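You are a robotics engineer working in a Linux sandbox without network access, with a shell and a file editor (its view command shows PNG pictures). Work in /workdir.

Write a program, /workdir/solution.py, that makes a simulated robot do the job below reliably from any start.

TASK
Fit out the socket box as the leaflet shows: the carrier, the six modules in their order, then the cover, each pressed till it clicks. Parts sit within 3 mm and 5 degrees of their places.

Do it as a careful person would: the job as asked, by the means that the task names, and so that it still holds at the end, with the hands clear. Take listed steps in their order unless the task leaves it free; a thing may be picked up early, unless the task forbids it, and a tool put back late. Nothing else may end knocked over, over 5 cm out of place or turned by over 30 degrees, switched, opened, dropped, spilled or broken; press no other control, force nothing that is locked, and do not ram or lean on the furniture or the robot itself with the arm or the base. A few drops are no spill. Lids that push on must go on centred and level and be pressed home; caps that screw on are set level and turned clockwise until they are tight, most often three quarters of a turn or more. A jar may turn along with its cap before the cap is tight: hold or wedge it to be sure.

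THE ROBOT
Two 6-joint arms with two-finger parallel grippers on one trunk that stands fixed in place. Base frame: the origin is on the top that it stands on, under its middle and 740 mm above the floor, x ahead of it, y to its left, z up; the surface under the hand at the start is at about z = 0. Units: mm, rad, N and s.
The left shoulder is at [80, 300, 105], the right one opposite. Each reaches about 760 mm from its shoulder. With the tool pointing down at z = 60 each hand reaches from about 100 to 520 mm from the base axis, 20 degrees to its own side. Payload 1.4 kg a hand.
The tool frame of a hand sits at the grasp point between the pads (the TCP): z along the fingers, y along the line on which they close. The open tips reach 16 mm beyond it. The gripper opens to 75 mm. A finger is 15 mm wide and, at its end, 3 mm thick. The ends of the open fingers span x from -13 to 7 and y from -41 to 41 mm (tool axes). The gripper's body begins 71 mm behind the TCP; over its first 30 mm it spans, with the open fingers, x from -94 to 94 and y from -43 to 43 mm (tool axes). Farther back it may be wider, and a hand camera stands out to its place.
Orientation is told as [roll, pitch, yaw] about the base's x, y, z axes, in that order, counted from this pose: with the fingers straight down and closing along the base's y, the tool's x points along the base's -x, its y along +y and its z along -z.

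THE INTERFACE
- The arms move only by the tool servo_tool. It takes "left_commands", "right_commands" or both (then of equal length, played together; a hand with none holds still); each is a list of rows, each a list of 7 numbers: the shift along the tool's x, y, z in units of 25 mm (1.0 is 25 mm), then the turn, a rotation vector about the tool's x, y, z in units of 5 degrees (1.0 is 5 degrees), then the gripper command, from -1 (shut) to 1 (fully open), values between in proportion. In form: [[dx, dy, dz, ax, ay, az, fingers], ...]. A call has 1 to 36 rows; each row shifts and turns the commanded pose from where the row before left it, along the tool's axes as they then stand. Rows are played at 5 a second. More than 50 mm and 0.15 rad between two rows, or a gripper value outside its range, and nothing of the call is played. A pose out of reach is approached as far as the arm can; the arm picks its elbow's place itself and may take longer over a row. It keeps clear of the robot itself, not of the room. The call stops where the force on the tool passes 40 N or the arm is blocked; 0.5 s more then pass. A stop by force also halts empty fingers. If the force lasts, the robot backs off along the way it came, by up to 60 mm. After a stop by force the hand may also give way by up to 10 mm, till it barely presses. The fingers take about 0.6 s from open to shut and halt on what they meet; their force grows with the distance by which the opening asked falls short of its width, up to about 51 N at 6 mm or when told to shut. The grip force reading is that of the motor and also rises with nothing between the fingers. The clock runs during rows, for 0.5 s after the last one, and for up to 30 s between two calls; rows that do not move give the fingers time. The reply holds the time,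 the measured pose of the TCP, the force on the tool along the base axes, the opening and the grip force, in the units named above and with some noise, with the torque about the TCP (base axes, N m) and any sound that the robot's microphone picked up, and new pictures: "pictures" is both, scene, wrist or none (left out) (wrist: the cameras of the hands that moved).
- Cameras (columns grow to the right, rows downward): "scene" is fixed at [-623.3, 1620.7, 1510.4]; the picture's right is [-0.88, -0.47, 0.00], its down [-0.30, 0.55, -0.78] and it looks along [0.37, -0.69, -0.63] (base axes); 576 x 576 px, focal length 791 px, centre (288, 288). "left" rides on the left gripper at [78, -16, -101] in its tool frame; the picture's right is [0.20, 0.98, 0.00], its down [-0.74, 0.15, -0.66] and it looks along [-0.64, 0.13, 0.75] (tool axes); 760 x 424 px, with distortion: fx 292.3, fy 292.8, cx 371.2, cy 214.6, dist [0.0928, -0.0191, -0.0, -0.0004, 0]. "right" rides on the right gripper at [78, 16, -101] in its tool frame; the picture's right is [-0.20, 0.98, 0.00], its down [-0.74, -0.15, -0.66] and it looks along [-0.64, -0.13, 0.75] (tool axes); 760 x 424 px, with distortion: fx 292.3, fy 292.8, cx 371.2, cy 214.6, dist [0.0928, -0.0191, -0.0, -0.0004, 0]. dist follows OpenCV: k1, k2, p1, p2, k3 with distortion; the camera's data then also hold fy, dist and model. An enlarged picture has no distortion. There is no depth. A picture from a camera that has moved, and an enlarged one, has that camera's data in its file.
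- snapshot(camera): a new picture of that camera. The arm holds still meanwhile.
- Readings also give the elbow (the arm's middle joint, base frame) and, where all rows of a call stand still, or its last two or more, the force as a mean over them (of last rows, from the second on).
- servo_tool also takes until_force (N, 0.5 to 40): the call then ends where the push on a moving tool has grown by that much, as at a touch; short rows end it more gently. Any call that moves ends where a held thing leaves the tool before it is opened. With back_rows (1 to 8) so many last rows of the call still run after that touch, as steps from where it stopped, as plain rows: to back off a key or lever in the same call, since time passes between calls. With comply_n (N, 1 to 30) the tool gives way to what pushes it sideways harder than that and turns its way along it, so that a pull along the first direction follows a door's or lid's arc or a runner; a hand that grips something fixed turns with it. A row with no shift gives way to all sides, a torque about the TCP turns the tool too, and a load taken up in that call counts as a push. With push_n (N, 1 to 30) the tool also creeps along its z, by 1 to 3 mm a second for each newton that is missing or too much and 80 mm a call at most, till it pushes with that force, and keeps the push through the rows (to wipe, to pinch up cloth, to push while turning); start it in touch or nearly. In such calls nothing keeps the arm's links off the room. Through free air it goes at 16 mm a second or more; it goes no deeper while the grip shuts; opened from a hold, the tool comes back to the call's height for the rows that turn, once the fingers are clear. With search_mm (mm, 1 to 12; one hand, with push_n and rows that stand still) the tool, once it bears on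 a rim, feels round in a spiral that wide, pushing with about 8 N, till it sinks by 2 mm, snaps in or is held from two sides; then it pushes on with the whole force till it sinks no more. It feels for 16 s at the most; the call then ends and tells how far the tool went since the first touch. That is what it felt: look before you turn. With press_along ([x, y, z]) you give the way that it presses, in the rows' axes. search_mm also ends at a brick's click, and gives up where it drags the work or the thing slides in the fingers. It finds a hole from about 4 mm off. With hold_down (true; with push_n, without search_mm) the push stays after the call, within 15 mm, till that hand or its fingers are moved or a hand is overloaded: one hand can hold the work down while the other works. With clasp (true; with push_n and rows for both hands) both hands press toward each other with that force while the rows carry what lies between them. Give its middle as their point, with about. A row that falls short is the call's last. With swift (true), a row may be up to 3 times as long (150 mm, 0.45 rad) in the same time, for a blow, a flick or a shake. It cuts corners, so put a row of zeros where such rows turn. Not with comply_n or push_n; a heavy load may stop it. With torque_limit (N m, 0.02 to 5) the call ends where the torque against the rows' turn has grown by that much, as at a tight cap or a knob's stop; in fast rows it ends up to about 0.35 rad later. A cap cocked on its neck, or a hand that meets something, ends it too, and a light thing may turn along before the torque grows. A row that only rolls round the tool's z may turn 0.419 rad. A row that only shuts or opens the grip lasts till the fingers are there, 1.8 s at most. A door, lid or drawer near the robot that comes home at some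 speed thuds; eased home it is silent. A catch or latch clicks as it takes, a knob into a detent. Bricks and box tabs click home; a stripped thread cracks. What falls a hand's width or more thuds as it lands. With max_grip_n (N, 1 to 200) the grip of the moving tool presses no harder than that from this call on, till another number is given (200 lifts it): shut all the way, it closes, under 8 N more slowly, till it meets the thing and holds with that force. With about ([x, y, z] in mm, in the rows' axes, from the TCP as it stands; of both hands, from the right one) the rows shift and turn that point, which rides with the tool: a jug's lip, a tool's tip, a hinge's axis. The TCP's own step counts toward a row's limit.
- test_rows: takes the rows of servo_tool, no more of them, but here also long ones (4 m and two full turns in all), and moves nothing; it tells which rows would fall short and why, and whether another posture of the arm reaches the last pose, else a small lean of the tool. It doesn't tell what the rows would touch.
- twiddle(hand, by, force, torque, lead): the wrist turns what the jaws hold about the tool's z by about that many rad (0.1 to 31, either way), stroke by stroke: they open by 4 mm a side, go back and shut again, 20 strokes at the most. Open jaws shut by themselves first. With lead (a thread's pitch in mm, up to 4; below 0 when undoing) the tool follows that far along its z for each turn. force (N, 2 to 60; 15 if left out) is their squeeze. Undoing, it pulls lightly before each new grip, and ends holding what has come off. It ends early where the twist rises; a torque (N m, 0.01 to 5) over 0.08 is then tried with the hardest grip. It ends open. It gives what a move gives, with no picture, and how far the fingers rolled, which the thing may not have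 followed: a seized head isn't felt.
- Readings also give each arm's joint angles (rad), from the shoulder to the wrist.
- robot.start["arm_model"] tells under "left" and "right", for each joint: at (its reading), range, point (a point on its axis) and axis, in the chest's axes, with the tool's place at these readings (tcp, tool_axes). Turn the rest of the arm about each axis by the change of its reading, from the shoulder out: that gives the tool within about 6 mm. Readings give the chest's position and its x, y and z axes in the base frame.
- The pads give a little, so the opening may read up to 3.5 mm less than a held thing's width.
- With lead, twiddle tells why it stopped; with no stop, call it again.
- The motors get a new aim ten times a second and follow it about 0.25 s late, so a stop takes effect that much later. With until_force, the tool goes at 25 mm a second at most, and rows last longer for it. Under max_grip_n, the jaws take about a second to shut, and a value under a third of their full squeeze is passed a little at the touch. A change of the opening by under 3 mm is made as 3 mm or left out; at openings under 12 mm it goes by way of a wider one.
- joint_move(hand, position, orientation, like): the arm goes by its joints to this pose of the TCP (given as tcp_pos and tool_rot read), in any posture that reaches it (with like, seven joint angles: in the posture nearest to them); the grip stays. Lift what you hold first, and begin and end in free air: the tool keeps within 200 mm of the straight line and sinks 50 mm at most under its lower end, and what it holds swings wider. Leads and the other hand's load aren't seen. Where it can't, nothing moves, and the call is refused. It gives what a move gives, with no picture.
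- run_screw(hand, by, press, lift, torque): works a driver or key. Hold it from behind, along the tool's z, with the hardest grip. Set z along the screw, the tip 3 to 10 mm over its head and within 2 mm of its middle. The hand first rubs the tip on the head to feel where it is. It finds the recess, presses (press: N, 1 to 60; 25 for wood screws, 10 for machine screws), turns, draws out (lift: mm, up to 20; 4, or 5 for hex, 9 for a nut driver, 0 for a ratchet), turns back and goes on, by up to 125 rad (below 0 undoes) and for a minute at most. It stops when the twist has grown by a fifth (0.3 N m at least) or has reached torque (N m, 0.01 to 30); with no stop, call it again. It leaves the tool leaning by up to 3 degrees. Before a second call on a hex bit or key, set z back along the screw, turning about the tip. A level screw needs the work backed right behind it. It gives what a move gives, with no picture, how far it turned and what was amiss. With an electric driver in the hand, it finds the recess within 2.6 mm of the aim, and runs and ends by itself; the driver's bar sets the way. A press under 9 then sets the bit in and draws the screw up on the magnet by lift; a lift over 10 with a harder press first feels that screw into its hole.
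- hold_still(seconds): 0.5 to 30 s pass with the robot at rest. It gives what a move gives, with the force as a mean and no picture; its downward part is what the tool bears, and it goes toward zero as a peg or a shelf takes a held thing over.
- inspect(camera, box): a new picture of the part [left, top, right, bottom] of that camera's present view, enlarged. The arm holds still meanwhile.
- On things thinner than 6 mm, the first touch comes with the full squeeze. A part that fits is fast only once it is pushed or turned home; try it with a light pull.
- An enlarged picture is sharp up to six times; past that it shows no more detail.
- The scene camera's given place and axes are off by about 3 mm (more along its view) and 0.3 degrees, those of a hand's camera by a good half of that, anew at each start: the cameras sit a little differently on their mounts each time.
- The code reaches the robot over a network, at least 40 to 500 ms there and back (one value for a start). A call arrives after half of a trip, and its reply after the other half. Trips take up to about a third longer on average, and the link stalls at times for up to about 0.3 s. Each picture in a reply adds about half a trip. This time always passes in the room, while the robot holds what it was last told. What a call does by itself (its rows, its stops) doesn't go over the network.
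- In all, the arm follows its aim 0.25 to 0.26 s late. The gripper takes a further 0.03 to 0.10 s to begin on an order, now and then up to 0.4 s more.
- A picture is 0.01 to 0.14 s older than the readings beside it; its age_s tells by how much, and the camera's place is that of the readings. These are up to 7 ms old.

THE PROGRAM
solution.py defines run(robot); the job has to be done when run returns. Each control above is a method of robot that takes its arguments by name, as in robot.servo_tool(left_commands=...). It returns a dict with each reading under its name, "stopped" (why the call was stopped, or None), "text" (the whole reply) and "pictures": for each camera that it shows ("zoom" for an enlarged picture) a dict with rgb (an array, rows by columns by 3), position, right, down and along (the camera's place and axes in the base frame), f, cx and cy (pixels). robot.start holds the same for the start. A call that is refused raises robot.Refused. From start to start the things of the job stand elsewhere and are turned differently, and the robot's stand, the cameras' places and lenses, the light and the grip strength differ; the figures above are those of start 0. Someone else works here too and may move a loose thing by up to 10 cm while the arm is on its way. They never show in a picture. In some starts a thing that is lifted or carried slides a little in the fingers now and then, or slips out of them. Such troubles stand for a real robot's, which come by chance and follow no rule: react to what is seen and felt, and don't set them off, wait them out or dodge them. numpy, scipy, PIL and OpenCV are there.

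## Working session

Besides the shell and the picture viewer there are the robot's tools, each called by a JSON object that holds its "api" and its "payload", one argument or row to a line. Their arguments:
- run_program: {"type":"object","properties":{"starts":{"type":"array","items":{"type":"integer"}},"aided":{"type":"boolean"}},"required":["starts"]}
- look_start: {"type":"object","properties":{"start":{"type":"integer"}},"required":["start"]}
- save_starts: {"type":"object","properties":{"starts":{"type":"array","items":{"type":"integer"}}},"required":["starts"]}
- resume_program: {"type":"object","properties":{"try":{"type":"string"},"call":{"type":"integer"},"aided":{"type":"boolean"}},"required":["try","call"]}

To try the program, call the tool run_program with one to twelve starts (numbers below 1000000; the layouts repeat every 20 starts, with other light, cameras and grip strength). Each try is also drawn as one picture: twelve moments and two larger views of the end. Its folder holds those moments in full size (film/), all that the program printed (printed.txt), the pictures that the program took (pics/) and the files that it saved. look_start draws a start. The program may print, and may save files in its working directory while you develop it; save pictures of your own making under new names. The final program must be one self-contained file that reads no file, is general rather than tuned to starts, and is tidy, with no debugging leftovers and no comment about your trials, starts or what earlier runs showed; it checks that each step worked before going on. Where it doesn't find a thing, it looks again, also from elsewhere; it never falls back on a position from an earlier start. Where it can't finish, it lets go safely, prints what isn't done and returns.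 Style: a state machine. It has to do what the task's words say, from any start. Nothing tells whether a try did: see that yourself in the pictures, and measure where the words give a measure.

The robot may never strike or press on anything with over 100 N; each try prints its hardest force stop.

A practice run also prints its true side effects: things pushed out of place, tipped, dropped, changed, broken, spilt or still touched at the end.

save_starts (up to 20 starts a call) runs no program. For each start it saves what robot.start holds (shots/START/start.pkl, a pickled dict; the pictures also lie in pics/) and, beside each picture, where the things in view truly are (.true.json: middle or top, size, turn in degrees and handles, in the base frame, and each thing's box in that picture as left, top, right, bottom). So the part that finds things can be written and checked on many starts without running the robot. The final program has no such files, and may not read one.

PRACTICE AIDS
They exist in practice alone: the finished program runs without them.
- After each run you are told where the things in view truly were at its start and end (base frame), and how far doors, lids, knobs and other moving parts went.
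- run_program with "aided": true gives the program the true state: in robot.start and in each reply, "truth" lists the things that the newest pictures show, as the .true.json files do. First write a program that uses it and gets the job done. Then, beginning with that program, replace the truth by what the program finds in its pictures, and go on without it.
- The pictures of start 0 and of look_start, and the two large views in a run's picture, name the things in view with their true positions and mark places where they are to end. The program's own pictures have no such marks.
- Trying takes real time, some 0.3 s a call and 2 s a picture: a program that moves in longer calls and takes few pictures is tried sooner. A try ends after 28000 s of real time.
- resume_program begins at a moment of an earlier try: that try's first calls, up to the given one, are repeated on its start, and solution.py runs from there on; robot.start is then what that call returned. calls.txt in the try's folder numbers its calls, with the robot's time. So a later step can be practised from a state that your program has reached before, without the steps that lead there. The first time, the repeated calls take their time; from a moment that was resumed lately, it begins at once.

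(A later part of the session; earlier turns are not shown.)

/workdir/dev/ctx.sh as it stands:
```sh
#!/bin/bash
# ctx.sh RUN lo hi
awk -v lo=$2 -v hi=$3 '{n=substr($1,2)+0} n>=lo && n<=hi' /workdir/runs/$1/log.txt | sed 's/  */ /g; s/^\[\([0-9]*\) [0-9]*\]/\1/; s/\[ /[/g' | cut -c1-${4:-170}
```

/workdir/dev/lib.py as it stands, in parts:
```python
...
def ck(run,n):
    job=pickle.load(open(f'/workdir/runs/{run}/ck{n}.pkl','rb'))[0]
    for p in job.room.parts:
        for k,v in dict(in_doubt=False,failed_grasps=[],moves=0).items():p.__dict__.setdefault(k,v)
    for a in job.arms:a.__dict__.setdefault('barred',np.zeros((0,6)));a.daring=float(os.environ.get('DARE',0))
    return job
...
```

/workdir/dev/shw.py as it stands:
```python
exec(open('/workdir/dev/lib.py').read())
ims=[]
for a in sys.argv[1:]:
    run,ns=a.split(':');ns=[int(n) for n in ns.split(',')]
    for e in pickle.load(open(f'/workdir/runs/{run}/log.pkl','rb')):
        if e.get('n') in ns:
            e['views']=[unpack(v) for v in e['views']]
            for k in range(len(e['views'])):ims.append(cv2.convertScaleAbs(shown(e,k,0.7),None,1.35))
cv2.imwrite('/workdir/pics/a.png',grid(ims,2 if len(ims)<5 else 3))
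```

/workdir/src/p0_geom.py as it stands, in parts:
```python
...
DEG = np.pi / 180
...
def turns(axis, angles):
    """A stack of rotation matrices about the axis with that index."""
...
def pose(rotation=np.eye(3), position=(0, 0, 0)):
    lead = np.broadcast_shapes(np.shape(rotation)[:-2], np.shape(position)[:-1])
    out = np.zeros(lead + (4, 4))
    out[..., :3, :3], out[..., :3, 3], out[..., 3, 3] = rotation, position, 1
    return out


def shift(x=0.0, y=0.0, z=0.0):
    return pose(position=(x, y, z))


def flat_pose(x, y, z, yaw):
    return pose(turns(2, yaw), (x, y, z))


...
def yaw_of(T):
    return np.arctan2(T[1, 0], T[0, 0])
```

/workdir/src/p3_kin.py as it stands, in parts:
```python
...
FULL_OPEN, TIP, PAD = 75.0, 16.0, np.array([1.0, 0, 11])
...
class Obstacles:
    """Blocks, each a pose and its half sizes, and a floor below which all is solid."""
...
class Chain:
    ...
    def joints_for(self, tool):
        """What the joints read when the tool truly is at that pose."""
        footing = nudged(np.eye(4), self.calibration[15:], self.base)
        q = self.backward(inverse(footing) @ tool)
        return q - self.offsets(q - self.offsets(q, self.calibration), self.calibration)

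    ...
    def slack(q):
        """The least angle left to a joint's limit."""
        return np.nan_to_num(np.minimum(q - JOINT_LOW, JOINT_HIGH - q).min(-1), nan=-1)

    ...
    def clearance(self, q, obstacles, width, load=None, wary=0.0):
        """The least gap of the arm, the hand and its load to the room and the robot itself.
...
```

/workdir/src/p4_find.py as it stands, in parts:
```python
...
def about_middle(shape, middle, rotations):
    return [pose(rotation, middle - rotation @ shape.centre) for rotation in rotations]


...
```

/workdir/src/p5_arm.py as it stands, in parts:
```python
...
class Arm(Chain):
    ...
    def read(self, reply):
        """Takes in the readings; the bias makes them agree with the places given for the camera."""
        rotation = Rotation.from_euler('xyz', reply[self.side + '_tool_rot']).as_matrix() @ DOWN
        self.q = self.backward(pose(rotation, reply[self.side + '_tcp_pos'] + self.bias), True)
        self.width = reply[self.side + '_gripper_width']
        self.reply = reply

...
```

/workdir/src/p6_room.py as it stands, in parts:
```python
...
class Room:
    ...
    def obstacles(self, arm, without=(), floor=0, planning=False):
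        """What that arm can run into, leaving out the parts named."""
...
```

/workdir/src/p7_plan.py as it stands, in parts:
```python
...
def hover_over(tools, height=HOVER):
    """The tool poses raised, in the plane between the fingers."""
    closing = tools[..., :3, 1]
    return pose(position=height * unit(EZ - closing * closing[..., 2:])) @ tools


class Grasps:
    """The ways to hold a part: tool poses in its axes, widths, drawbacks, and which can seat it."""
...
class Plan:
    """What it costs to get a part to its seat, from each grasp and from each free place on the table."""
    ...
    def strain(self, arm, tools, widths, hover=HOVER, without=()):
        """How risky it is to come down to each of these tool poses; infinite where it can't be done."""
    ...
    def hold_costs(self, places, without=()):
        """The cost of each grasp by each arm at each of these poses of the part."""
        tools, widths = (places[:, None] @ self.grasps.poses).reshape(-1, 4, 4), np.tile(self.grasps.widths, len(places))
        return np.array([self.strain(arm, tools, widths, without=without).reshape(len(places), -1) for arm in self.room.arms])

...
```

{"api": "run_program", "payload": {
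  "starts": [113,114,115,116,117,118,119,120,121,122,123,124],
  "aided": true
}}

```text
start 113: the program ran to its end; ended at 981 s after 529 calls; force stops 0; side effects: none; picture: runs/037_start113/film.png
truly, at the start (base frame, mm): socket box middle [257.0, 17.0, 29.0], turned -143.0 degrees; carrier frame middle [286.0, 380.0, 16.0], turned -103.0 degrees; white power socket middle [406.0, -174.0, 28.0], turned 47.0 degrees; black rocker module middle [248.0, -217.0, 20.0], turned -145.0 degrees; yellow charger module middle [376.0, -333.0, 20.0], turned 142.0 degrees; green pilot light middle [383.0, -250.0, 20.0], turned 39.0 degrees; blue dimmer module middle [452.0, -250.0, 16.0], turned 2.0 degrees; red power socket middle [279.0, -290.0, 28.0], turned 73.0 degrees; cover frame middle [416.0, 378.0, 19.0], turned -77.0 degrees; socket module board middle [336.0, -270.0, 5.0], turned -88.0 degrees; socket cover board middle [315.0, 319.0, 5.0], turned -93.0 degrees; socket strip leaflet middle [578.0, 11.0, 133.0], turned -88.0 degrees
truly, at the end (base frame, mm): socket box middle [257.0, 17.0, 29.0], turned -143.0 degrees; carrier frame middle [257.0, 17.0, 59.0], turned -143.0 degrees; white power socket middle [313.0, 59.0, 61.0], turned 37.0 degrees; black rocker module middle [285.0, 38.0, 62.0], turned -143.0 degrees; yellow charger module middle [266.0, 24.0, 61.0], turned -143.0 degrees; green pilot light middle [247.0, 10.0, 62.0], turned -143.0 degrees; blue dimmer module middle [229.0, -5.0, 64.0], turned -143.0 degrees; red power socket middle [201.0, -26.0, 61.0], turned 37.0 degrees; cover frame middle [257.0, 17.0, 68.0], turned 37.0 degrees; socket cover board middle [315.0, 319.0, 5.0], turned -93.0 degrees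; socket module board middle [336.0, -270.0, 5.0], turned -88.0 degrees
All parts are fitted.
JUDGE ok 11111111 states {'survey': 1, 'pick': 12, 'approach': 8, 'set_down': 4}

start 114: the program ran to its end; ended at 1075 s after 585 calls; force stops 0; side effects: none; picture: runs/037_start114/film.png
truly, at the start (base frame, mm): socket box middle [211.0, 62.0, 29.0], turned -34.0 degrees; carrier frame middle [209.0, 408.0, 16.0], turned -88.0 degrees; white power socket middle [300.0, -309.0, 28.0], turned -106.0 degrees; black rocker module middle [274.0, -142.0, 20.0], turned 13.0 degrees; yellow charger module middle [216.0, -342.0, 18.0], turned -88.0 degrees; green pilot light middle [381.0, -182.0, 20.0], turned -23.0 degrees; blue dimmer module middle [383.0, -257.0, 20.0], turned -69.0 degrees; red power socket middle [211.0, -218.0, 28.0], turned -129.0 degrees; cover frame middle [366.0, 434.0, 19.0], turned -20.0 degrees; socket module board middle [284.0, -226.0, 5.0], turned -88.0 degrees; socket cover board middle [264.0, 381.0, 5.0], turned -85.0 degrees; socket strip leaflet middle [527.0, 72.0, 133.0], turned -88.0 degrees
truly, at the end (base frame, mm): socket box middle [211.0, 62.0, 29.0], turned -34.0 degrees; carrier frame middle [211.0, 62.0, 59.0], turned -34.0 degrees; white power socket middle [154.0, 102.0, 61.0], turned -34.0 degrees; black rocker module middle [182.0, 82.0, 62.0], turned 146.0 degrees; yellow charger module middle [202.0, 69.0, 61.0], turned 146.0 degrees; green pilot light middle [221.0, 56.0, 62.0], turned 146.0 degrees; blue dimmer module middle [241.0, 42.0, 64.0], turned -35.0 degrees; red power socket middle [269.0, 23.0, 61.0], turned 146.0 degrees; cover frame middle [211.0, 62.0, 68.0],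 turned -34.0 degrees; socket cover board middle [264.0, 381.0, 5.0], turned -85.0 degrees; socket module board middle [284.0, -226.0, 5.0], turned -88.0 degrees
131 pick the carrier is not as it was
All parts are fitted.
JUDGE ok 11111111 states {'survey': 1, 'pick': 15, 'approach': 8, 'set_down': 5}

start 115: the program ran to its end; ended at 1240 s after 695 calls; force stops 0; side effects: none; picture: runs/037_start115/film.png
truly, at the start (base frame, mm): socket box middle [227.0, 11.0, 29.0], turned 176.0 degrees; carrier frame middle [183.0, 283.0, 16.0], turned 86.0 degrees; white power socket middle [318.0, -376.0, 28.0], turned 34.0 degrees; black rocker module middle [238.0, -180.0, 20.0], turned -89.0 degrees; yellow charger module middle [263.0, -272.0, 20.0], turned -45.0 degrees; green pilot light middle [322.0, -163.0, 18.0], turned 103.0 degrees; blue dimmer module middle [384.0, -268.0, 18.0], turned -14.0 degrees; red power socket middle [197.0, -298.0, 28.0], turned -171.0 degrees; cover frame middle [389.0, 345.0, 18.0], turned 171.0 degrees; socket cover board middle [273.0, 293.0, 5.0], turned -88.0 degrees; socket module board middle [278.0, -280.0, 5.0], turned -91.0 degrees; socket strip leaflet middle [527.0, -1.0, 133.0], turned -91.0 degrees
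truly, at the end (base frame, mm): socket box middle [226.0, 11.0, 29.0], turned 176.0 degrees; carrier frame middle [226.0, 11.0, 59.0], turned -5.0 degrees; white power socket middle [296.0, 5.0, 61.0], turned -5.0 degrees; black rocker module middle [261.0, 8.0, 62.0], turned 176.0 degrees; yellow charger module middle [238.0, 10.0, 61.0], turned -4.0 degrees; green pilot light middle [215.0, 12.0, 62.0], turned -5.0 degrees; blue dimmer module middle [191.0, 13.0, 64.0], turned -4.0 degrees; red power socket middle [157.0, 16.0, 61.0], turned 176.0 degrees; cover frame middle [226.0, 11.0, 68.0], turned 175.0 degrees; socket cover board middle [273.0, 293.0, 5.0], turned -88.0 degrees; socket module board middle [278.0, -280.0, 5.0], turned -91.0 degrees
393 pick the green pilot light is not as it was
All parts are fitted.
JUDGE ok 11111111 states {'survey': 1, 'pick': 17, 'approach': 8, 'set_down': 8, 'search': 1}

start 116: the program ran to its end; ended at 1158 s after 597 calls; force stops 0; side effects: none; picture: runs/037_start116/film.png
truly, at the start (base frame, mm): socket box middle [308.0, -22.0, 29.0], turned -7.0 degrees; carrier frame middle [247.0, 263.0, 16.0], turned 94.0 degrees; white power socket middle [442.0, -327.0, 25.0], turned -60.0 degrees; black rocker module middle [427.0, -395.0, 20.0], turned 126.0 degrees; yellow charger module middle [345.0, -305.0, 20.0], turned 38.0 degrees; green pilot light middle [408.0, -230.0, 20.0], turned 25.0 degrees; blue dimmer module middle [321.0, -195.0, 16.0], turned 90.0 degrees; red power socket middle [251.0, -315.0, 28.0], turned 22.0 degrees; cover frame middle [361.0, 255.0, 19.0], turned 113.0 degrees; socket module board middle [330.0, -320.0, 5.0], turned -90.0 degrees; socket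 cover board middle [314.0, 212.0, 5.0], turned -85.0 degrees; socket strip leaflet middle [572.0, 33.0, 133.0], turned -89.0 degrees
truly, at the end (base frame, mm): socket box middle [308.0, -22.0, 29.0], turned -7.0 degrees; carrier frame middle [308.0, -22.0, 59.0], turned 173.0 degrees; white power socket middle [239.0, -13.0, 61.0], turned -7.0 degrees; black rocker module middle [273.0, -17.0, 62.0], turned 173.0 degrees; yellow charger module middle [296.0, -21.0, 61.0], turned 172.0 degrees; green pilot light middle [320.0, -23.0, 62.0], turned 173.0 degrees; blue dimmer module middle [343.0, -26.0, 64.0], turned 173.0 degrees; red power socket middle [378.0, -31.0, 61.0], turned -7.0 degrees; cover frame middle [308.0, -22.0, 68.0], turned 172.0 degrees; socket module board middle [330.0, -320.0, 5.0], turned -90.0 degrees; socket cover board middle [314.0, 212.0, 5.0], turned -85.0 degrees
All parts are fitted.
JUDGE ok 11111111 states {'survey': 1, 'pick': 15, 'approach': 8, 'set_down': 7}

start 117: the program ran to its end; ended at 1275 s after 595 calls; force stops 0; side effects: none; picture: runs/037_start117/film.png
truly, at the start (base frame, mm): socket box middle [262.0, -22.0, 29.0], turned -95.0 degrees; carrier frame middle [326.0, 217.0, 16.0], turned 169.0 degrees; white power socket middle [400.0, -391.0, 28.0], turned -139.0 degrees; black rocker module middle [226.0, -246.0, 19.0], turned -169.0 degrees; yellow charger module middle [311.0, -394.0, 20.0], turned -111.0 degrees; green pilot light middle [353.0, -218.0, 20.0], turned 9.0 degrees; blue dimmer module middle [425.0, -255.0, 20.0], turned 97.0 degrees; red power socket middle [212.0, -314.0, 24.0], turned 172.0 degrees; cover frame middle [423.0, 299.0, 19.0], turned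 178.0 degrees; socket cover board middle [327.0, 309.0, 5.0], turned -95.0 degrees; socket module board middle [330.0, -320.0, 5.0], turned -90.0 degrees; socket strip leaflet middle [570.0, -47.0, 133.0], turned -90.0 degrees
truly, at the end (base frame, mm): socket box middle [262.0, -22.0, 29.0], turned -95.0 degrees; carrier frame middle [262.0, -22.0, 59.0], turned 85.0 degrees; white power socket middle [268.0, 48.0, 61.0], turned -95.0 degrees; black rocker module middle [265.0, 13.0, 62.0], turned 85.0 degrees; yellow charger module middle [263.0, -10.0, 61.0], turned -95.0 degrees; green pilot light middle [261.0, -34.0, 62.0], turned -95.0 degrees; blue dimmer module middle [259.0, -57.0, 64.0], turned -95.0 degrees; red power socket middle [256.0, -92.0, 61.0], turned -95.0 degrees; cover frame middle [262.0, -22.0, 68.0], turned 85.0 degrees; socket module board middle [330.0, -320.0, 5.0], turned -90.0 degrees; socket cover board middle [327.0, 309.0, 5.0], turned -95.0 degrees
All parts are fitted.
JUDGE ok 11111111 states {'survey': 1, 'pick': 14, 'approach': 8, 'set_down': 6}

start 118: the program ran to its end; ended at 1193 s after 669 calls; force stops 0; side effects: none; picture: runs/037_start118/film.png
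truly, at the start (base frame, mm): socket box middle [248.0, 35.0, 29.0], turned 179.0 degrees; carrier frame middle [212.0, 253.0, 16.0], turned 56.0 degrees; white power socket middle [393.0, -270.0, 25.0], turned -93.0 degrees; black rocker module middle [166.0, -291.0, 17.0], turned -180.0 degrees; yellow charger module middle [249.0, -274.0, 20.0], turned 88.0 degrees; green pilot light middle [299.0, -180.0, 20.0], turned 173.0 degrees; blue dimmer module middle [228.0, -161.0, 20.0], turned 93.0 degrees; red power socket middle [340.0, -100.0, 26.0], turned 138.0 degrees; cover frame middle [333.0, 333.0, 19.0], turned -84.0 degrees; socket cover board middle [282.0, 327.0, 5.0], turned -84.0 degrees; socket module board middle [280.0, -220.0, 5.0], turned -90.0 degrees; socket strip leaflet middle [527.0, 103.0, 133.0], turned -91.0 degrees
truly, at the end (base frame, mm): socket box middle [248.0, 35.0, 29.0], turned 179.0 degrees; carrier frame middle [248.0, 35.0, 59.0], turned -2.0 degrees; white power socket middle [318.0, 33.0, 61.0], turned 178.0 degrees; black rocker module middle [283.0, 34.0, 62.0], turned 179.0 degrees; yellow charger module middle [259.0, 35.0, 61.0], turned -1.0 degrees; green pilot light middle [236.0, 35.0, 62.0], turned -2.0 degrees; blue dimmer module middle [212.0, 36.0, 64.0], turned -2.0 degrees; red power socket middle [178.0, 37.0, 61.0], turned 179.0 degrees; cover frame middle [248.0, 35.0, 68.0], turned -1.0 degrees; socket cover board middle [282.0, 327.0, 5.0], turned -84.0 degrees; socket module board middle [280.0, -220.0, 5.0], turned -90.0 degrees
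All parts are fitted.
JUDGE ok 11111111 states {'survey': 1, 'search': 1, 'pick': 13, 'approach': 8, 'set_down': 5}

start 119: the program ran to its end; ended at 1160 s after 666 calls; force stops 0; side effects: none; picture: runs/037_start119/film.png
truly, at the start (base frame, mm): socket box middle [289.0, 26.0, 29.0], turned 152.0 degrees; carrier frame middle [221.0, 397.0, 15.0], turned -83.0 degrees; white power socket middle [433.0, -320.0, 28.0], turned 109.0 degrees; black rocker module middle [228.0, -335.0, 17.0], turned -159.0 degrees; yellow charger module middle [298.0, -327.0, 20.0], turned -4.0 degrees; green pilot light middle [283.0, -199.0, 20.0], turned -63.0 degrees; blue dimmer module middle [207.0, -183.0, 16.0], turned -174.0 degrees; red power socket middle [363.0, -215.0, 28.0], turned -47.0 degrees; cover frame middle [438.0, 384.0, 19.0], turned -165.0 degrees; socket cover board middle [329.0, 322.0, 5.0], turned -92.0 degrees; socket module board middle [331.0, -266.0, 5.0], turned -84.0 degrees; socket strip leaflet middle [577.0, 86.0, 133.0], turned -93.0 degrees
truly, at the end (base frame, mm): socket box middle [289.0, 26.0, 29.0], turned 152.0 degrees; carrier frame middle [289.0, 26.0, 59.0], turned 152.0 degrees; white power socket middle [350.0, -7.0, 61.0], turned 151.0 degrees; black rocker module middle [320.0, 10.0, 62.0], turned 152.0 degrees; yellow charger module middle [299.0, 21.0, 61.0], turned 152.0 degrees; green pilot light middle [278.0, 32.0, 62.0], turned 152.0 degrees; blue dimmer module middle [258.0, 43.0, 65.0], turned 152.0 degrees; red power socket middle [227.0, 60.0, 61.0], turned -28.0 degrees; cover frame middle [289.0, 26.0, 68.0], turned 152.0 degrees; socket cover board middle [329.0, 322.0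, 5.0], turned -92.0 degrees; socket module board middle [331.0, -266.0, 5.0], turned -84.0 degrees
All parts are fitted.
JUDGE ok 11111111 states {'survey': 1, 'pick': 15, 'approach': 8, 'set_down': 7, 'tap': 1}

start 120: the program ran to its end; ended at 1180 s after 641 calls; force stops 0; side effects: none; picture: runs/037_start120/film.png
truly, at the start (base frame, mm): socket box middle [244.0, 71.0, 29.0], turned -44.0 degrees; carrier frame middle [175.0, 425.0, 16.0], turned -20.0 degrees; white power socket middle [302.0, -226.0, 28.0], turned 18.0 degrees; black rocker module middle [367.0, -287.0, 20.0], turned -16.0 degrees; yellow charger module middle [267.0, -337.0, 20.0], turned -159.0 degrees; green pilot light middle [383.0, -189.0, 20.0], turned 91.0 degrees; blue dimmer module middle [173.0, -153.0, 17.0], turned -180.0 degrees; red power socket middle [173.0, -259.0, 25.0], turned -178.0 degrees; cover frame middle [324.0, 377.0, 19.0], turned -94.0 degrees; socket module board middle [286.0, -246.0, 5.0], turned -90.0 degrees; socket cover board middle [272.0, 381.0, 5.0], turned -94.0 degrees; socket strip leaflet middle [518.0, 85.0, 133.0], turned -91.0 degrees
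truly, at the end (base frame, mm): socket box middle [244.0, 71.0, 29.0], turned -44.0 degrees; carrier frame middle [244.0, 71.0, 59.0], turned -44.0 degrees; white power socket middle [193.0, 120.0, 61.0], turned -44.0 degrees; black rocker module middle [218.0, 96.0, 62.0], turned -44.0 degrees; red power socket middle [136.0, -302.0, 19.0], turned -168.0 degrees; cover frame middle [324.0, 377.0, 19.0], turned -94.0 degrees; socket cover board middle [272.0, 381.0, 5.0], turned -94.0 degrees; socket module board middle [286.0, -246.0, 5.0], turned -90.0 degrees
452 pick the red socket is not as it was
503 choose the red socket is out of reach
509 choose the red socket is out of reach
515 choose the red socket is out of reach
560 choose the red socket is out of reach
570 choose the red socket is out of reach
578 choose the red socket is out of reach
586 choose the red socket is out of reach
630 choose the red socket is out of reach
637 choose the red socket is out of reach
Not fitted: red socket, cover.
JUDGE ['red socket [ 111.4 -343.3] -42.0 yaw 56.0 tilt 0', 'cover [-155.   275.7] -49.0 yaw -50.0 tilt 0'] 11111100 states {'survey': 1, 'pick': 11, 'approach': 6, 'set_down': 4, 'search': 3}

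start 121: the program ran to its end; ended at 1128 s after 670 calls; force stops 0; side effects: none; picture: runs/037_start121/film.png
truly, at the start (base frame, mm): socket box middle [315.0, 24.0, 29.0], turned -130.0 degrees; carrier frame middle [238.0, 281.0, 16.0], turned 144.0 degrees; white power socket middle [400.0, -332.0, 28.0], turned 165.0 degrees; yellow charger module middle [293.0, -194.0, 20.0], turned 120.0 degrees; green pilot light middle [380.0, -195.0, 29.0], turned -90.0 degrees; blue dimmer module middle [336.0, -291.0, 20.0], turned 12.0 degrees; red power socket middle [254.0, -275.0, 28.0], turned 135.0 degrees; cover frame middle [439.0, 385.0, 19.0], turned 54.0 degrees; socket cover board middle [333.0, 322.0, 5.0], turned -93.0 degrees; socket module board middle [330.0, -270.0, 5.0], turned -90.0 degrees; socket strip leaflet middle [574.0, 39.0, 133.0], turned -88.0 degrees
truly, at the end (base frame, mm): socket box middle [315.0, 24.0, 29.0], turned -130.0 degrees; carrier frame middle [315.0, 24.0, 59.0], turned -130.0 degrees; white power socket middle [360.0, 77.0, 61.0], turned -130.0 degrees; black rocker module middle [338.0, 50.0, 62.0], turned -130.0 degrees; yellow charger module middle [323.0, 33.0, 61.0], turned -130.0 degrees; green pilot light middle [307.0, 15.0, 62.0], turned -130.0 degrees; blue dimmer module middle [292.0, -3.0, 65.0], turned -130.0 degrees; red power socket middle [270.0, -30.0, 61.0], turned -130.0 degrees; cover frame middle [315.0, 24.0, 68.0], turned 50.0 degrees; socket cover board middle [333.0, 322.0, 5.0], turned -93.0 degrees; socket module board middle [330.0, -270.0, 5.0], turned -90.0 degrees
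483 lower the green pilot light did not go in
All parts are fitted.
JUDGE ok 11111111 states {'survey': 1, 'pick': 13, 'approach': 10, 'tap': 2, 'set_down': 4}

start 122: the program ran to its end; ended at 1430 s after 737 calls; force stops 0; side effects: none; picture: runs/037_start122/film.png
truly, at the start (base frame, mm): socket box middle [279.0, 11.0, 29.0], turned 176.0 degrees; carrier frame middle [225.0, 257.0, 16.0], turned 7.0 degrees; white power socket middle [387.0, -310.0, 28.0], turned 7.0 degrees; yellow charger module middle [243.0, -358.0, 20.0], turned 164.0 degrees; green pilot light middle [316.0, -182.0, 20.0], turned -116.0 degrees; blue dimmer module middle [442.0, -196.0, 17.0], turned 0.0 degrees; red power socket middle [259.0, -279.0, 28.0], turned 61.0 degrees; cover frame middle [406.0, 422.0, 19.0], turned 54.0 degrees; socket module board middle [330.0, -270.0, 5.0], turned -90.0 degrees; socket cover board middle [325.0, 340.0, 5.0], turned -89.0 degrees; socket strip leaflet middle [570.0, 20.0, 133.0], turned -90.0 degrees
truly, at the end (base frame, mm): socket box middle [279.0, 11.0, 29.0], turned 176.0 degrees; carrier frame middle [279.0, 11.0, 59.0], turned -3.0 degrees; white power socket middle [349.0, 7.0, 61.0], turned -4.0 degrees; black rocker module middle [314.0, 9.0, 62.0], turned 177.0 degrees; yellow charger module middle [291.0, 11.0, 61.0], turned -4.0 degrees; green pilot light middle [267.0, 12.0, 62.0], turned 177.0 degrees; blue dimmer module middle [244.0, 13.0, 64.0], turned -4.0 degrees; red power socket middle [209.0, 16.0, 61.0], turned 176.0 degrees; cover frame middle [279.0, 11.0, 68.0], turned -3.0 degrees; socket cover board middle [325.0, 340.0, 5.0], turned -89.0 degrees; socket module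 board middle [330.0, -270.0, 5.0], turned -90.0 degrees
73 survey the box is not where it was
139 survey the box is not where it was
205 survey the box is not where it was
All parts are fitted.
JUDGE ok 11111111 states {'survey': 4, 'pick': 13, 'approach': 8, 'set_down': 5}

start 123: the program ran to its end; ended at 1167 s after 626 calls; force stops 0; side effects: none; picture: runs/037_start123/film.png
truly, at the start (base frame, mm): socket box middle [278.0, -32.0, 29.0], turned 2.0 degrees; carrier frame middle [267.0, 339.0, 16.0], turned 109.0 degrees; white power socket middle [383.0, -428.0, 26.0], turned 147.0 degrees; black rocker module middle [381.0, -213.0, 20.0], turned 38.0 degrees; yellow charger module middle [293.0, -399.0, 20.0], turned -20.0 degrees; green pilot light middle [431.0, -276.0, 17.0], turned 2.0 degrees; blue dimmer module middle [432.0, -343.0, 17.0], turned 2.0 degrees; red power socket middle [332.0, -317.0, 28.0], turned 106.0 degrees; cover frame middle [437.0, 319.0, 19.0], turned -140.0 degrees; socket cover board middle [341.0, 296.0, 5.0], turned -90.0 degrees; socket module board middle [320.0, -309.0, 5.0], turned -88.0 degrees; socket strip leaflet middle [570.0, -30.0, 133.0], turned -90.0 degrees; duct plate middle [395.0, 150.0, -283.0], turned -90.0 degrees; clamp bar middle [347.0, 420.0, -301.0], turned 0.0 degrees; grille slat middle [313.0, 420.0, -296.0], turned -90.0 degrees; grille slat middle [285.0, 420.0, -296.0], turned -90.0 degrees
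truly, at the end (base frame, mm): socket box middle [278.0, -32.0, 29.0], turned 2.0 degrees; carrier frame middle [278.0, -32.0, 59.0], turned -178.0 degrees; white power socket middle [208.0, -34.0, 61.0], turned -178.0 degrees; black rocker module middle [243.0, -33.0, 62.0], turned -178.0 degrees; yellow charger module middle [267.0, -32.0, 61.0], turned -178.0 degrees; green pilot light middle [290.0, -32.0, 62.0], turned -178.0 degrees; blue dimmer module middle [314.0, -31.0, 64.0], turned -178.0 degrees; red power socket middle [348.0, -29.0, 61.0], turned 2.0 degrees; cover frame middle [278.0, -32.0, 68.0], turned -178.0 degrees; socket module board middle [320.0, -309.0, 5.0], turned -88.0 degrees; socket cover board middle [341.0, 296.0, 5.0], turned -90.0 degrees
479 pick stopped in row 9 (right hand): the held thing left the tool; the commanded pose is now the
All parts are fitted.
JUDGE ok 11111111 states {'survey': 1, 'pick': 13, 'approach': 8, 'set_down': 4, 'search': 1}

start 124: the program ran to its end; ended at 1018 s after 604 calls; force stops 0; side effects: none; picture: runs/037_start124/film.png
truly, at the start (base frame, mm): socket box middle [315.0, 17.0, 29.0], turned 60.0 degrees; carrier frame middle [248.0, 306.0, 16.0], turned -112.0 degrees; white power socket middle [390.0, -208.0, 28.0], turned -18.0 degrees; black rocker module middle [219.0, -382.0, 16.0], turned -180.0 degrees; yellow charger module middle [280.0, -340.0, 28.0], turned -90.0 degrees; green pilot light middle [347.0, -289.0, 20.0], turned -87.0 degrees; blue dimmer module middle [245.0, -191.0, 20.0], turned -125.0 degrees; red power socket middle [254.0, -286.0, 28.0], turned -18.0 degrees; cover frame middle [424.0, 391.0, 19.0], turned 75.0 degrees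; socket cover board middle [332.0, 327.0, 5.0], turned -95.0 degrees; socket module board middle [330.0, -270.0, 5.0], turned -90.0 degrees; socket strip leaflet middle [576.0, 11.0, 133.0], turned -90.0 degrees
truly, at the end (base frame, mm): socket box middle [315.0, 17.0, 29.0], turned 60.0 degrees; carrier frame middle [315.0, 17.0, 59.0], turned -120.0 degrees; white power socket middle [280.0, -44.0, 61.0], turned 60.0 degrees; black rocker module middle [297.0, -14.0, 62.0], turned -120.0 degrees; yellow charger module middle [309.0, 6.0, 61.0], turned 60.0 degrees; green pilot light middle [321.0, 27.0, 62.0], turned -120.0 degrees; blue dimmer module middle [333.0, 47.0, 64.0], turned -120.0 degrees; red power socket middle [350.0, 77.0, 61.0], turned 60.0 degrees; cover frame middle [315.0, 17.0, 68.0], turned 60.0 degrees; socket cover board middle [332.0, 327.0, 5.0], turned -95.0 degrees; socket module board middle [330.0, -270.0, 5.0], turned -90.0 degrees
317 pick the green pilot light is not as it was
All parts are fitted.
JUDGE ok 11111111 states {'survey': 1, 'pick': 13, 'approach': 8, 'set_down': 4, 'search': 1}
```

```bash
cd /workdir; dev/ctx.sh 037_start122 0 280 | head -50; dev/ctx.sh 037_start120 440 520; python3 dev/shw.py 037_start122:$(grep BADS runs/037_start122/log.txt | sed 's/^\[\([0-9]*\).*/\1/' | awk '$1>45&&$1<75' | uniq | paste -sd,) 037_start120:503
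```

```text
0 == survey 
43 BADSIGHT left 0.61 0.18
43 BADSIGHT right 0.47 0.83
43 BADSIGHT right 0.50 0.96
43 BADSIGHT right 0.50 0.70
43 BADSIGHT right 0.56 0.42
67 BADSIGHT right 0.36 1.00
71 BADSIGHT right 0.50 0.96
73 BADSIGHT right 0.46 0.88
73 INTERRUPTED the box is not where it was
73 == recover 
73 == survey 
111 BADSIGHT left 0.61 0.16
111 BADSIGHT right 0.48 0.83
111 BADSIGHT right 0.53 0.96
111 BADSIGHT right 0.48 0.71
111 BADSIGHT right 0.56 0.43
135 BADSIGHT right 0.40 0.94
137 BADSIGHT right 0.44 0.74
139 BADSIGHT right 0.38 0.96
139 INTERRUPTED the box is not where it was
139 == recover 
139 == survey 
177 BADSIGHT left 0.44 0.74
177 BADSIGHT left 0.53 0.57
177 BADSIGHT left 0.61 0.16
177 BADSIGHT right 0.35 0.79
177 BADSIGHT right 0.38 0.95
177 BADSIGHT right 0.44 0.70
201 BADSIGHT right 0.39 0.95
203 BADSIGHT right 0.45 0.81
205 BADSIGHT right 0.43 0.97
205 INTERRUPTED the box is not where it was
205 == recover 
205 == survey 
243 BADSIGHT left 0.61 0.17
243 BADSIGHT right 0.46 0.83
243 BADSIGHT right 0.49 0.96
243 BADSIGHT right 0.50 0.69
440 pushed 8 False [-0.1 -0.1 4.7 0.2 -0.1 0.1] F [2.5, -2.6, 12.3] w 44.2
441 TEXT None heard: snap
441 pushed 14 True [-0.3 -0.1 -1.9 0.2 0.2 0.1] F [-0.7, 1.5, 15.9] w 44.2
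442 lowered True [0.2 -0.2 -0.3 0.2 -0.1 0. ] F [-2.3, 2.7, -0.3] w 44.2
444 == verify blue dimmer
445 == choose 
445 CHOICE red socket right cost 8.5 lean 40 tool tilt 21 seat inf
445 == pick 
452 watch red 0.17 [13.7 9.4 4.8 2. -2.1 -1.6] [22.9 29.3 6. ] tilt 17/0 yaw -11
452 INTERRUPTED the red socket is not as it was
452 == recover 
453 TEXT None right hand would fall short: row 6 (row 6: joint 4 at its end (1 is at the shoulder); short by 4.0 mm and 0.0 rad; no clear posture reaches the last pose fr
453 == choose 
453 == recheck 
460 study red 0.14 [26.8 4. 9.2] tilt 61/0 yaw 21
460 == choose 
460 == search 
503 study red 0.75 [0.8 0.8 0.4] tilt 1/0 yaw -0
503 == choose 
503 INTERRUPTED the red socket is out of reach
503 == recover 
504 == choose 
504 == recheck 
509 study red 0.76 [0.2 0.4 0.7] tilt 1/0 yaw 1
509 == choose 
509 INTERRUPTED the red socket is out of reach
509 == recover 
509 == choose 
509 == recheck 
515 study red 0.68 [0.4 -1.4 -1.4] tilt 2/0 yaw 0
515 == choose 
515 INTERRUPTED the red socket is out of reach
515 == recover 
515 == choose 
515 == recheck 
515 == choose 
515 == search 
```

View /workdir/pics/a.png

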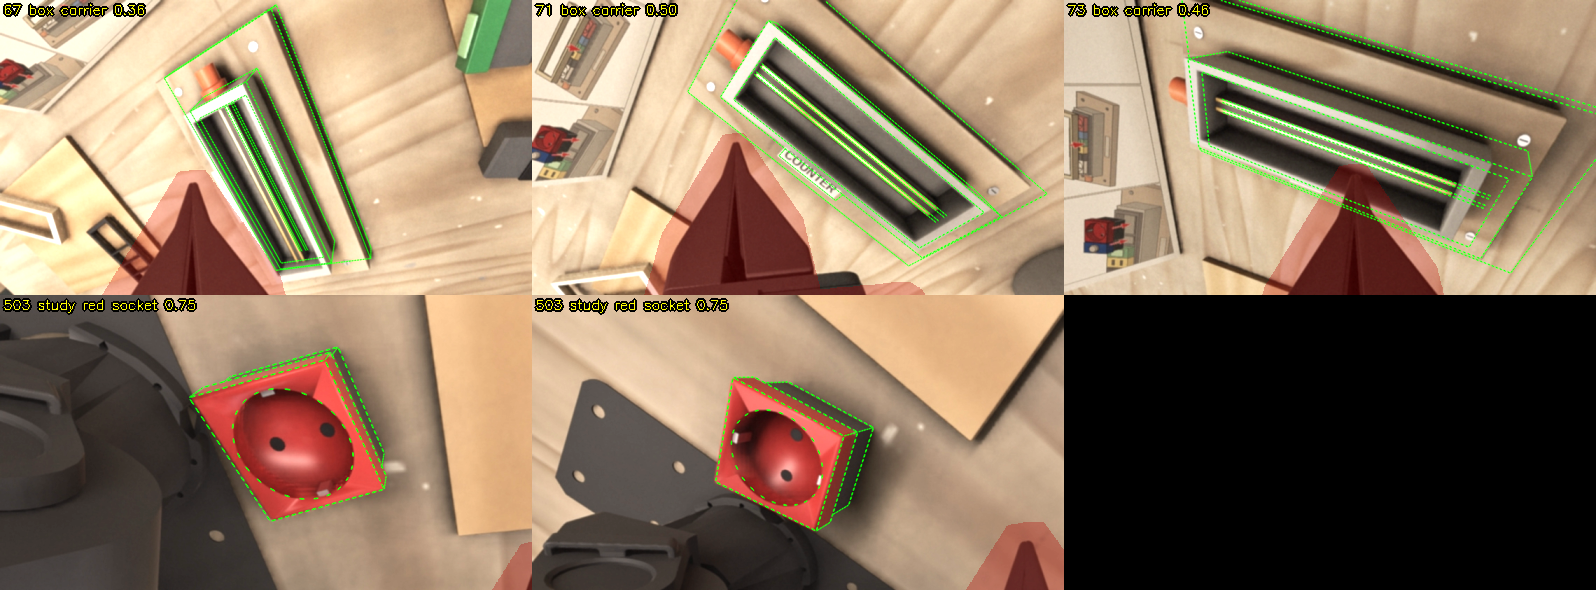

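```bash
cd /workdir; cat > /tmp/t.py <<'E'
exec(open('/workdir/dev/lib.py').read())
job=ck('037_start120',503);room=job.room;part=room.parts[6];print(part.middle,yaw_of(part.pose)/DEG)
G=Grasps(part);tools=part.pose@G.poses
for arm in job.arms:
    arm.daring=9
    lo=arm.joints_for(tools);hi=arm.joints_for(hover_over(tools))
    obs=room.obstacles(arm,(part,),planning=True)
    for k in np.nonzero((arm.slack(lo)>-.1)&(tools[:,2,2]<-.3))[0]:
        w=G.widths[k]+11
        print(arm.side,k,tools[k,:3,2],tools[k,:3,0],'slack %.2f %.2f'%(arm.slack(lo[k]),arm.slack(hi[k])),lo[k],'own',arm.clearance(np.nan_to_num(np.array([lo[k],hi[k]])),Obstacles([],-1000),w),'all',arm.clearance(lo[k:k+1],obs,w))
E
python3 /tmp/t.py; grep -h "fall short" runs/037_start120/log.txt | cut -c1-330
```

```text
[ 136.81 -301.19   19.43] 11.920293282665254
left 118 [ 0.2  -0.92 -0.33] [-0.07  0.33 -0.94] slack 0.98 1.11 [-1.47  0.65  0.23 -0.56  0.09 -0.03] own [-10.42  16.67] all [-51.14]
left 119 [ 0.18 -0.85 -0.49] [-0.1   0.48 -0.87] slack 1.12 1.12 [-1.46  0.66  0.05 -0.21  0.07 -0.05] own [-6.46 22.04] all [-56.1]
left 120 [ 0.16 -0.76 -0.63] [-0.13  0.62 -0.77] slack 0.96 0.84 [-1.46  0.73 -0.2   0.15  0.06 -0.06] own [-1.52 24.26] all [-56.08]
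left 121 [ 0.14 -0.64 -0.76] [-0.16  0.74 -0.65] slack 0.59 0.41 [-1.45  0.87 -0.57  0.54  0.04 -0.06] own [ 2.72 24.3 ] all [-52.41]
right 14 [ 0.49  0.09 -0.87] [-0.85 -0.18 -0.5 ] slack 0.22 0.16 [-0.22 -1.31  1.1   1.3   0.17 -0.41] own [-33.37 -28.74] all [-33.37]
right 15 [ 0.34  0.06 -0.94] [-0.92 -0.2  -0.34] slack 0.30 0.18 [ 0.02 -1.08  1.07  1.24  0.03 -0.21] own [-34.01 -33.87] all [-34.01]
right 16 [ 0.17  0.03 -0.98] [-0.96 -0.21 -0.17] slack 0.33 0.17 [ 0.09 -0.84  1.03  1.21 -0.02 -0.15] own [-44.67 -27.93] all [-44.67]
right 17 [ 0.   -0.01 -1.  ] [-0.98 -0.21 -0.  ] slack 0.34 0.16 [ 0.12 -0.61  0.98  1.19 -0.04 -0.12] own [-47.72 -21.13] all [-47.72]
right 18 [-0.17 -0.05 -0.98] [-0.96 -0.2   0.17] slack 0.33 0.13 [ 0.14 -0.38  0.92  1.21 -0.05 -0.1 ] own [-34.62 -13.7 ] all [-34.62]
right 19 [-0.33 -0.08 -0.94] [-0.92 -0.19  0.34] slack 0.30 0.09 [ 0.15 -0.17  0.85  1.24 -0.06 -0.08] own [-22.32  -7.31] all [-22.32]
right 20 [-0.49 -0.11 -0.87] [-0.85 -0.17  0.5 ] slack 0.26 0.05 [ 0.16  0.03  0.79  1.28 -0.06 -0.07] own [-11.37  -2.07] all [-11.37]
right 21 [-0.63 -0.14 -0.77] [-0.75 -0.15  0.64] slack 0.22 0.03 [ 0.17  0.23  0.72  1.31 -0.07 -0.06] own [-0.41  2.94] all [-0.41]
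right 22 [-0.75 -0.16 -0.64] [-0.63 -0.13  0.77] slack 0.17 -0.02 [ 0.17  0.42  0.65  1.37 -0.07 -0.05] own [7.41 6.27] all [-9.25]
right 23 [-0.85 -0.18 -0.5 ] [-0.49 -0.09  0.87] slack 0.11 -0.06 [ 0.17  0.59  0.59  1.43 -0.07 -0.05] own [13.39  8.65] all [-35.51]
right 24 [-0.92 -0.2  -0.34] [-0.34 -0.06  0.94] slack 0.04 -0.10 [ 0.17  0.76  0.53  1.49 -0.08 -0.04] own [17.64 10.18] all [-63.38]
right 87 [-0.07  0.33 -0.94] [ 0.2  -0.92 -0.33] slack 0.06 -0.09 [-0.16 -0.76  1.01  1.46  0.28 -2.  ] own [-40.36 -17.09] all [-40.36]
right 88 [-0.03  0.16 -0.99] [ 0.2  -0.97 -0.16] slack 0.15 -0.01 [ 0.25 -0.85  1.03  1.39  0.14 -1.56] own [-41.  -20.6] all [-41.]
right 89 [ 0.   -0.01 -1.  ] [ 0.21 -0.98  0.01] slack 0.20 0.04 [ 0.65 -0.81  1.04  1.33 -0.03 -1.16] own [-37.81 -24.23] all [-37.81]
right 90 [ 0.04 -0.18 -0.98] [ 0.2  -0.96  0.18] slack 0.23 0.04 [ 0.94 -0.67  1.04  1.31 -0.15 -0.87] own [-32.64 -25.63] all [-32.64]
right 91 [ 0.07 -0.34 -0.94] [ 0.19 -0.92  0.35] slack 0.25 0.04 [ 1.12 -0.48  1.03  1.29 -0.23 -0.67] own [-32.06 -26.19] all [-32.06]
right 92 [ 0.11 -0.5  -0.86] [ 0.18 -0.84  0.51] slack 0.27 0.04 [ 1.23 -0.27  1.01  1.27 -0.28 -0.52] own [-31.22 -25.34] all [-31.22]
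right 93 [ 0.14 -0.64 -0.76] [ 0.16 -0.74  0.65] slack 0.30 0.07 [ 1.32 -0.03  0.98  1.24 -0.32 -0.41] own [-27.13 -28.26] all [-27.13]
right 94 [ 0.16 -0.76 -0.63] [ 0.13 -0.62  0.77] slack 0.30 0.07 [ 1.36  0.2   0.94  1.24 -0.34 -0.32] own [-25.76 -27.88] all [-25.76]
right 95 [ 0.18 -0.85 -0.49] [ 0.1  -0.48  0.87] slack 0.29 0.07 [ 1.39  0.41  0.9   1.25 -0.37 -0.25] own [-22.64 -25.5 ] all [-27.34]
right 96 [ 0.2  -0.92 -0.33] [ 0.07 -0.33  0.94] slack 0.26 0.07 [ 1.41  0.62  0.85  1.28 -0.39 -0.18] own [-22.51 -23.67] all [-64.91]
right 122 [ 0.11 -0.5  -0.86] [-0.18  0.84 -0.51] slack -0.04 -0.15 [ 0.7  -0.69  1.01  1.51 -0.48  2.09] own [-37.47 -27.35] all [-37.47]
right 123 [ 0.07 -0.34 -0.94] [-0.19  0.92 -0.35] slack 0.12 -0.03 [ 0.32 -0.83  1.02  1.42 -0.38  1.65] own [-39.87 -25.71] all [-39.87]
right 124 [ 0.04 -0.18 -0.98] [-0.2   0.96 -0.18] slack 0.20 0.05 [-0.11 -0.85  1.03  1.33 -0.21  1.22] own [-39.   -23.99] all [-39.]
right 125 [ 0.   -0.01 -1.  ] [-0.21  0.98 -0.01] slack 0.25 0.08 [-0.44 -0.75  1.02  1.29 -0.05  0.89] own [-34.98 -22.3 ] all [-34.98]
right 126 [-0.03  0.16 -0.99] [-0.2   0.97  0.16] slack 0.27 0.08 [-0.65 -0.58  1.01  1.27  0.06  0.67] own [-29.46 -19.07] all [-29.46]
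right 127 [-0.07  0.33 -0.94] [-0.2   0.92  0.33] slack 0.28 0.07 [-0.79 -0.38  0.98  1.26  0.13  0.52] own [-22.79 -15.95] all [-22.79]
right 128 [-0.1   0.48 -0.87] [-0.18  0.85  0.49] slack 0.28 0.06 [-0.88 -0.18  0.95  1.26  0.18  0.41] own [-15.58 -12.79] all [-15.58]
right 129 [-0.13  0.62 -0.77] [-0.16  0.76  0.63] slack 0.29 0.07 [-0.94  0.05  0.91  1.25  0.21  0.31] own [-5.66 -8.6 ] all [-5.66]
right 130 [-0.16  0.74 -0.65] [-0.14  0.64  0.76] slack 0.27 0.06 [-0.98  0.26  0.86  1.27  0.24  0.24] own [ 1.26 -4.5 ] all [1.21]
right 131 [-0.18  0.84 -0.51] [-0.11  0.5   0.86] slack 0.24 0.04 [-1.    0.46  0.81  1.3   0.26  0.18] own [ 2.11 -0.29] all [-23.13]
right 132 [-0.19  0.92 -0.35] [-0.07  0.34  0.94] slack 0.20 0.02 [-1.01  0.65  0.76  1.34  0.28  0.12] own [2.45 3.94] all [-60.65]
[453 78] TEXT None right hand would fall short: row 6 (row 6: joint 4 at its end (1 is at the shoulder); short by 4.0 mm and 0.0 rad; no clear posture reaches the last pose from here; it does with the tool turned by [0.192, -0.175, -0.052] rad about the base axes)
```

```bash
cd /workdir; cat > dev/t_near.py <<'E'
exec(open('/workdir/dev/lib.py').read())
job=ck('037_start120',503);room=job.room;rng=np.random.default_rng(0)
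for p in room.parts:p.fitted=True
for a in job.arms:a.daring=9
for name,rest in(('red socket',np.eye(3)),('blue dimmer',np.eye(3)),('blue dimmer',turns(1,85*DEG))):
    part=[p for p in room.parts if p.name==name][0];part.fitted=False;part.failed_grasps=[]
    part.pose=flat_pose(300,-250,9,0);plan=Plan(room,part)
    print(name)
    for x in range(125,190,10):
        row=[]
        for dy in range(0,121,15):
            ok=0
            for yaw in np.arange(0,360,30):
                R=turns(2,yaw*DEG)@rest;c=(part.shape.corners-part.shape.centre)@R.T
                part.pose=pose(R,np.array([x,-300+dy,-c[:,2].min()])-R@part.shape.centre)
                ok+=np.isfinite(plan.hold_costs(part.pose[None]).min())
            row.append(ok)
        print(x,' '.join(f'{v:2d}' for v in row))
    part.fitted=True
E
time python3 dev/t_near.py
```

```text
red socket
125  4  4  8  8 12 12 12 12 12
135  8  8  8  8 12 12 12 12 12
145  8 12  8 12 12 12 12 12 12
155 12 12 12 12 12 12 12 12 12
165 12 12 12 12 12 12 12 12 12
175 12 12 12 12 12 12 12 12 12
185 12 12 12 12 12 12 12 12 12
blue dimmer
125  6  4  8  8 12 12 12 12 12
135  8 10  8  8 12 12 12 12 12
145  8 12 10 12 12 12 12 12 12
155 12 12 12 12 12 12 12 12 12
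165 12 12 12 12 12 12 12 12 12
175 12 12 12 12 12 12 12 12 12
185 12 12 12 12 12 12 12 12 12
blue dimmer
125  2  2  3  6  7  9 11 12 12
135  5  6  7  9 12 12 12 12 12
145  8  9  9 12 12 12 12 12 12
155 12 12 12 12 12 12 12 12 12
165 12 12 12 12 12 12 12 12 12
175 12 12 12 12 12 12 12 12 12
185 11 11 11 11 12 12 12 12 12
real	0m51.888s
user	0m51.408s
sys	0m0.206s
```

```bash
cd /workdir; cat > dev/t_near2.py <<'E'
exec(open('/workdir/dev/lib.py').read())
job=ck('037_start120',503);room=job.room;rng=np.random.default_rng(0);arm=job.arms[1]
for p in room.parts:p.fitted=True
for a in job.arms:a.daring=9
def opts(part,G):
    base=part.pose@G.poses;out={}
    out['plain']=(base,G.widths)
    sk=lambda s:about_middle(part.shape,part.middle,[turns(2,s*DEG)@part.pose[:3,:3]])[0]@G.poses
    out['skew12']=(np.vstack([sk(s) for s in(0,12,-12)]),np.tile(G.widths+4,3))
    out['skew24']=(np.vstack([sk(s) for s in(0,12,-12,24,-24)]),np.tile(G.widths+8,5))
    out['skew36']=(np.vstack([sk(s) for s in(0,12,-12,24,-24,36,-36)]),np.tile(G.widths+10,7))
    k=np.repeat(np.nonzero(base[:,2,2]<-.4)[0],60);n=len(k)
    T=G.poses[k]@shift(*PAD)@pose(turns(1,rng.uniform(-5,5,n)*DEG),rng.uniform(-18,18,(n,3))*(1,0,1))
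    ok=(np.abs(T[:,:3,3]-part.shape.centre)<part.shape.half-3.5).all(1)
    out['aside']=(part.pose@T[ok]@shift(*-PAD),G.widths[k][ok])
    return out
for name,rest in(('red socket',np.eye(3)),('blue dimmer',np.eye(3)),('blue dimmer',turns(1,85*DEG))):
    part=[p for p in room.parts if p.name==name][0];part.fitted=False;part.failed_grasps=[]
    part.pose=flat_pose(300,-250,9,0);plan=Plan(room,part)
    print(name)
    for x in (125,135,145):
        res={}
        for dy in (0,20,40):
            for yaw in np.arange(0,360,20):
                R=turns(2,yaw*DEG)@rest;c=(part.shape.corners-part.shape.centre)@R.T
                part.pose=pose(R,np.array([x,-300+dy,-c[:,2].min()])-R@part.shape.centre)
                for k,(T,w) in opts(part,plan.grasps).items():res.setdefault(k,[]).append(np.isfinite(plan.strain(arm,T,w).min()))
        print(x,{k:round(np.mean(v),2) for k,v in res.items()})
    part.fitted=True
E
time python3 dev/t_near2.py | sed 's/np.float64//g'
```

```text
red socket
125 {'plain': (0.52), 'skew12': (0.74), 'skew24': (1.0), 'skew36': (1.0), 'aside': (0.93)}
135 {'plain': (0.7), 'skew12': (0.93), 'skew24': (1.0), 'skew36': (1.0), 'aside': (1.0)}
145 {'plain': (0.85), 'skew12': (1.0), 'skew24': (1.0), 'skew36': (1.0), 'aside': (1.0)}
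blue dimmer
125 {'plain': (0.52), 'skew12': (0.81), 'skew24': (1.0), 'skew36': (1.0), 'aside': (0.85)}
135 {'plain': (0.78), 'skew12': (0.93), 'skew24': (1.0), 'skew36': (1.0), 'aside': (0.98)}
145 {'plain': (0.89), 'skew12': (1.0), 'skew24': (1.0), 'skew36': (1.0), 'aside': (1.0)}
blue dimmer
125 {'plain': (0.28), 'skew12': (0.46), 'skew24': (0.57), 'skew36': (0.65), 'aside': (0.57)}
135 {'plain': (0.54), 'skew12': (0.78), 'skew24': (0.87), 'skew36': (0.98), 'aside': (0.87)}
145 {'plain': (0.81), 'skew12': (0.91), 'skew24': (0.98), 'skew36': (1.0), 'aside': (1.0)}
real	1m3.464s
user	1m0.662s
sys	0m0.287s
```

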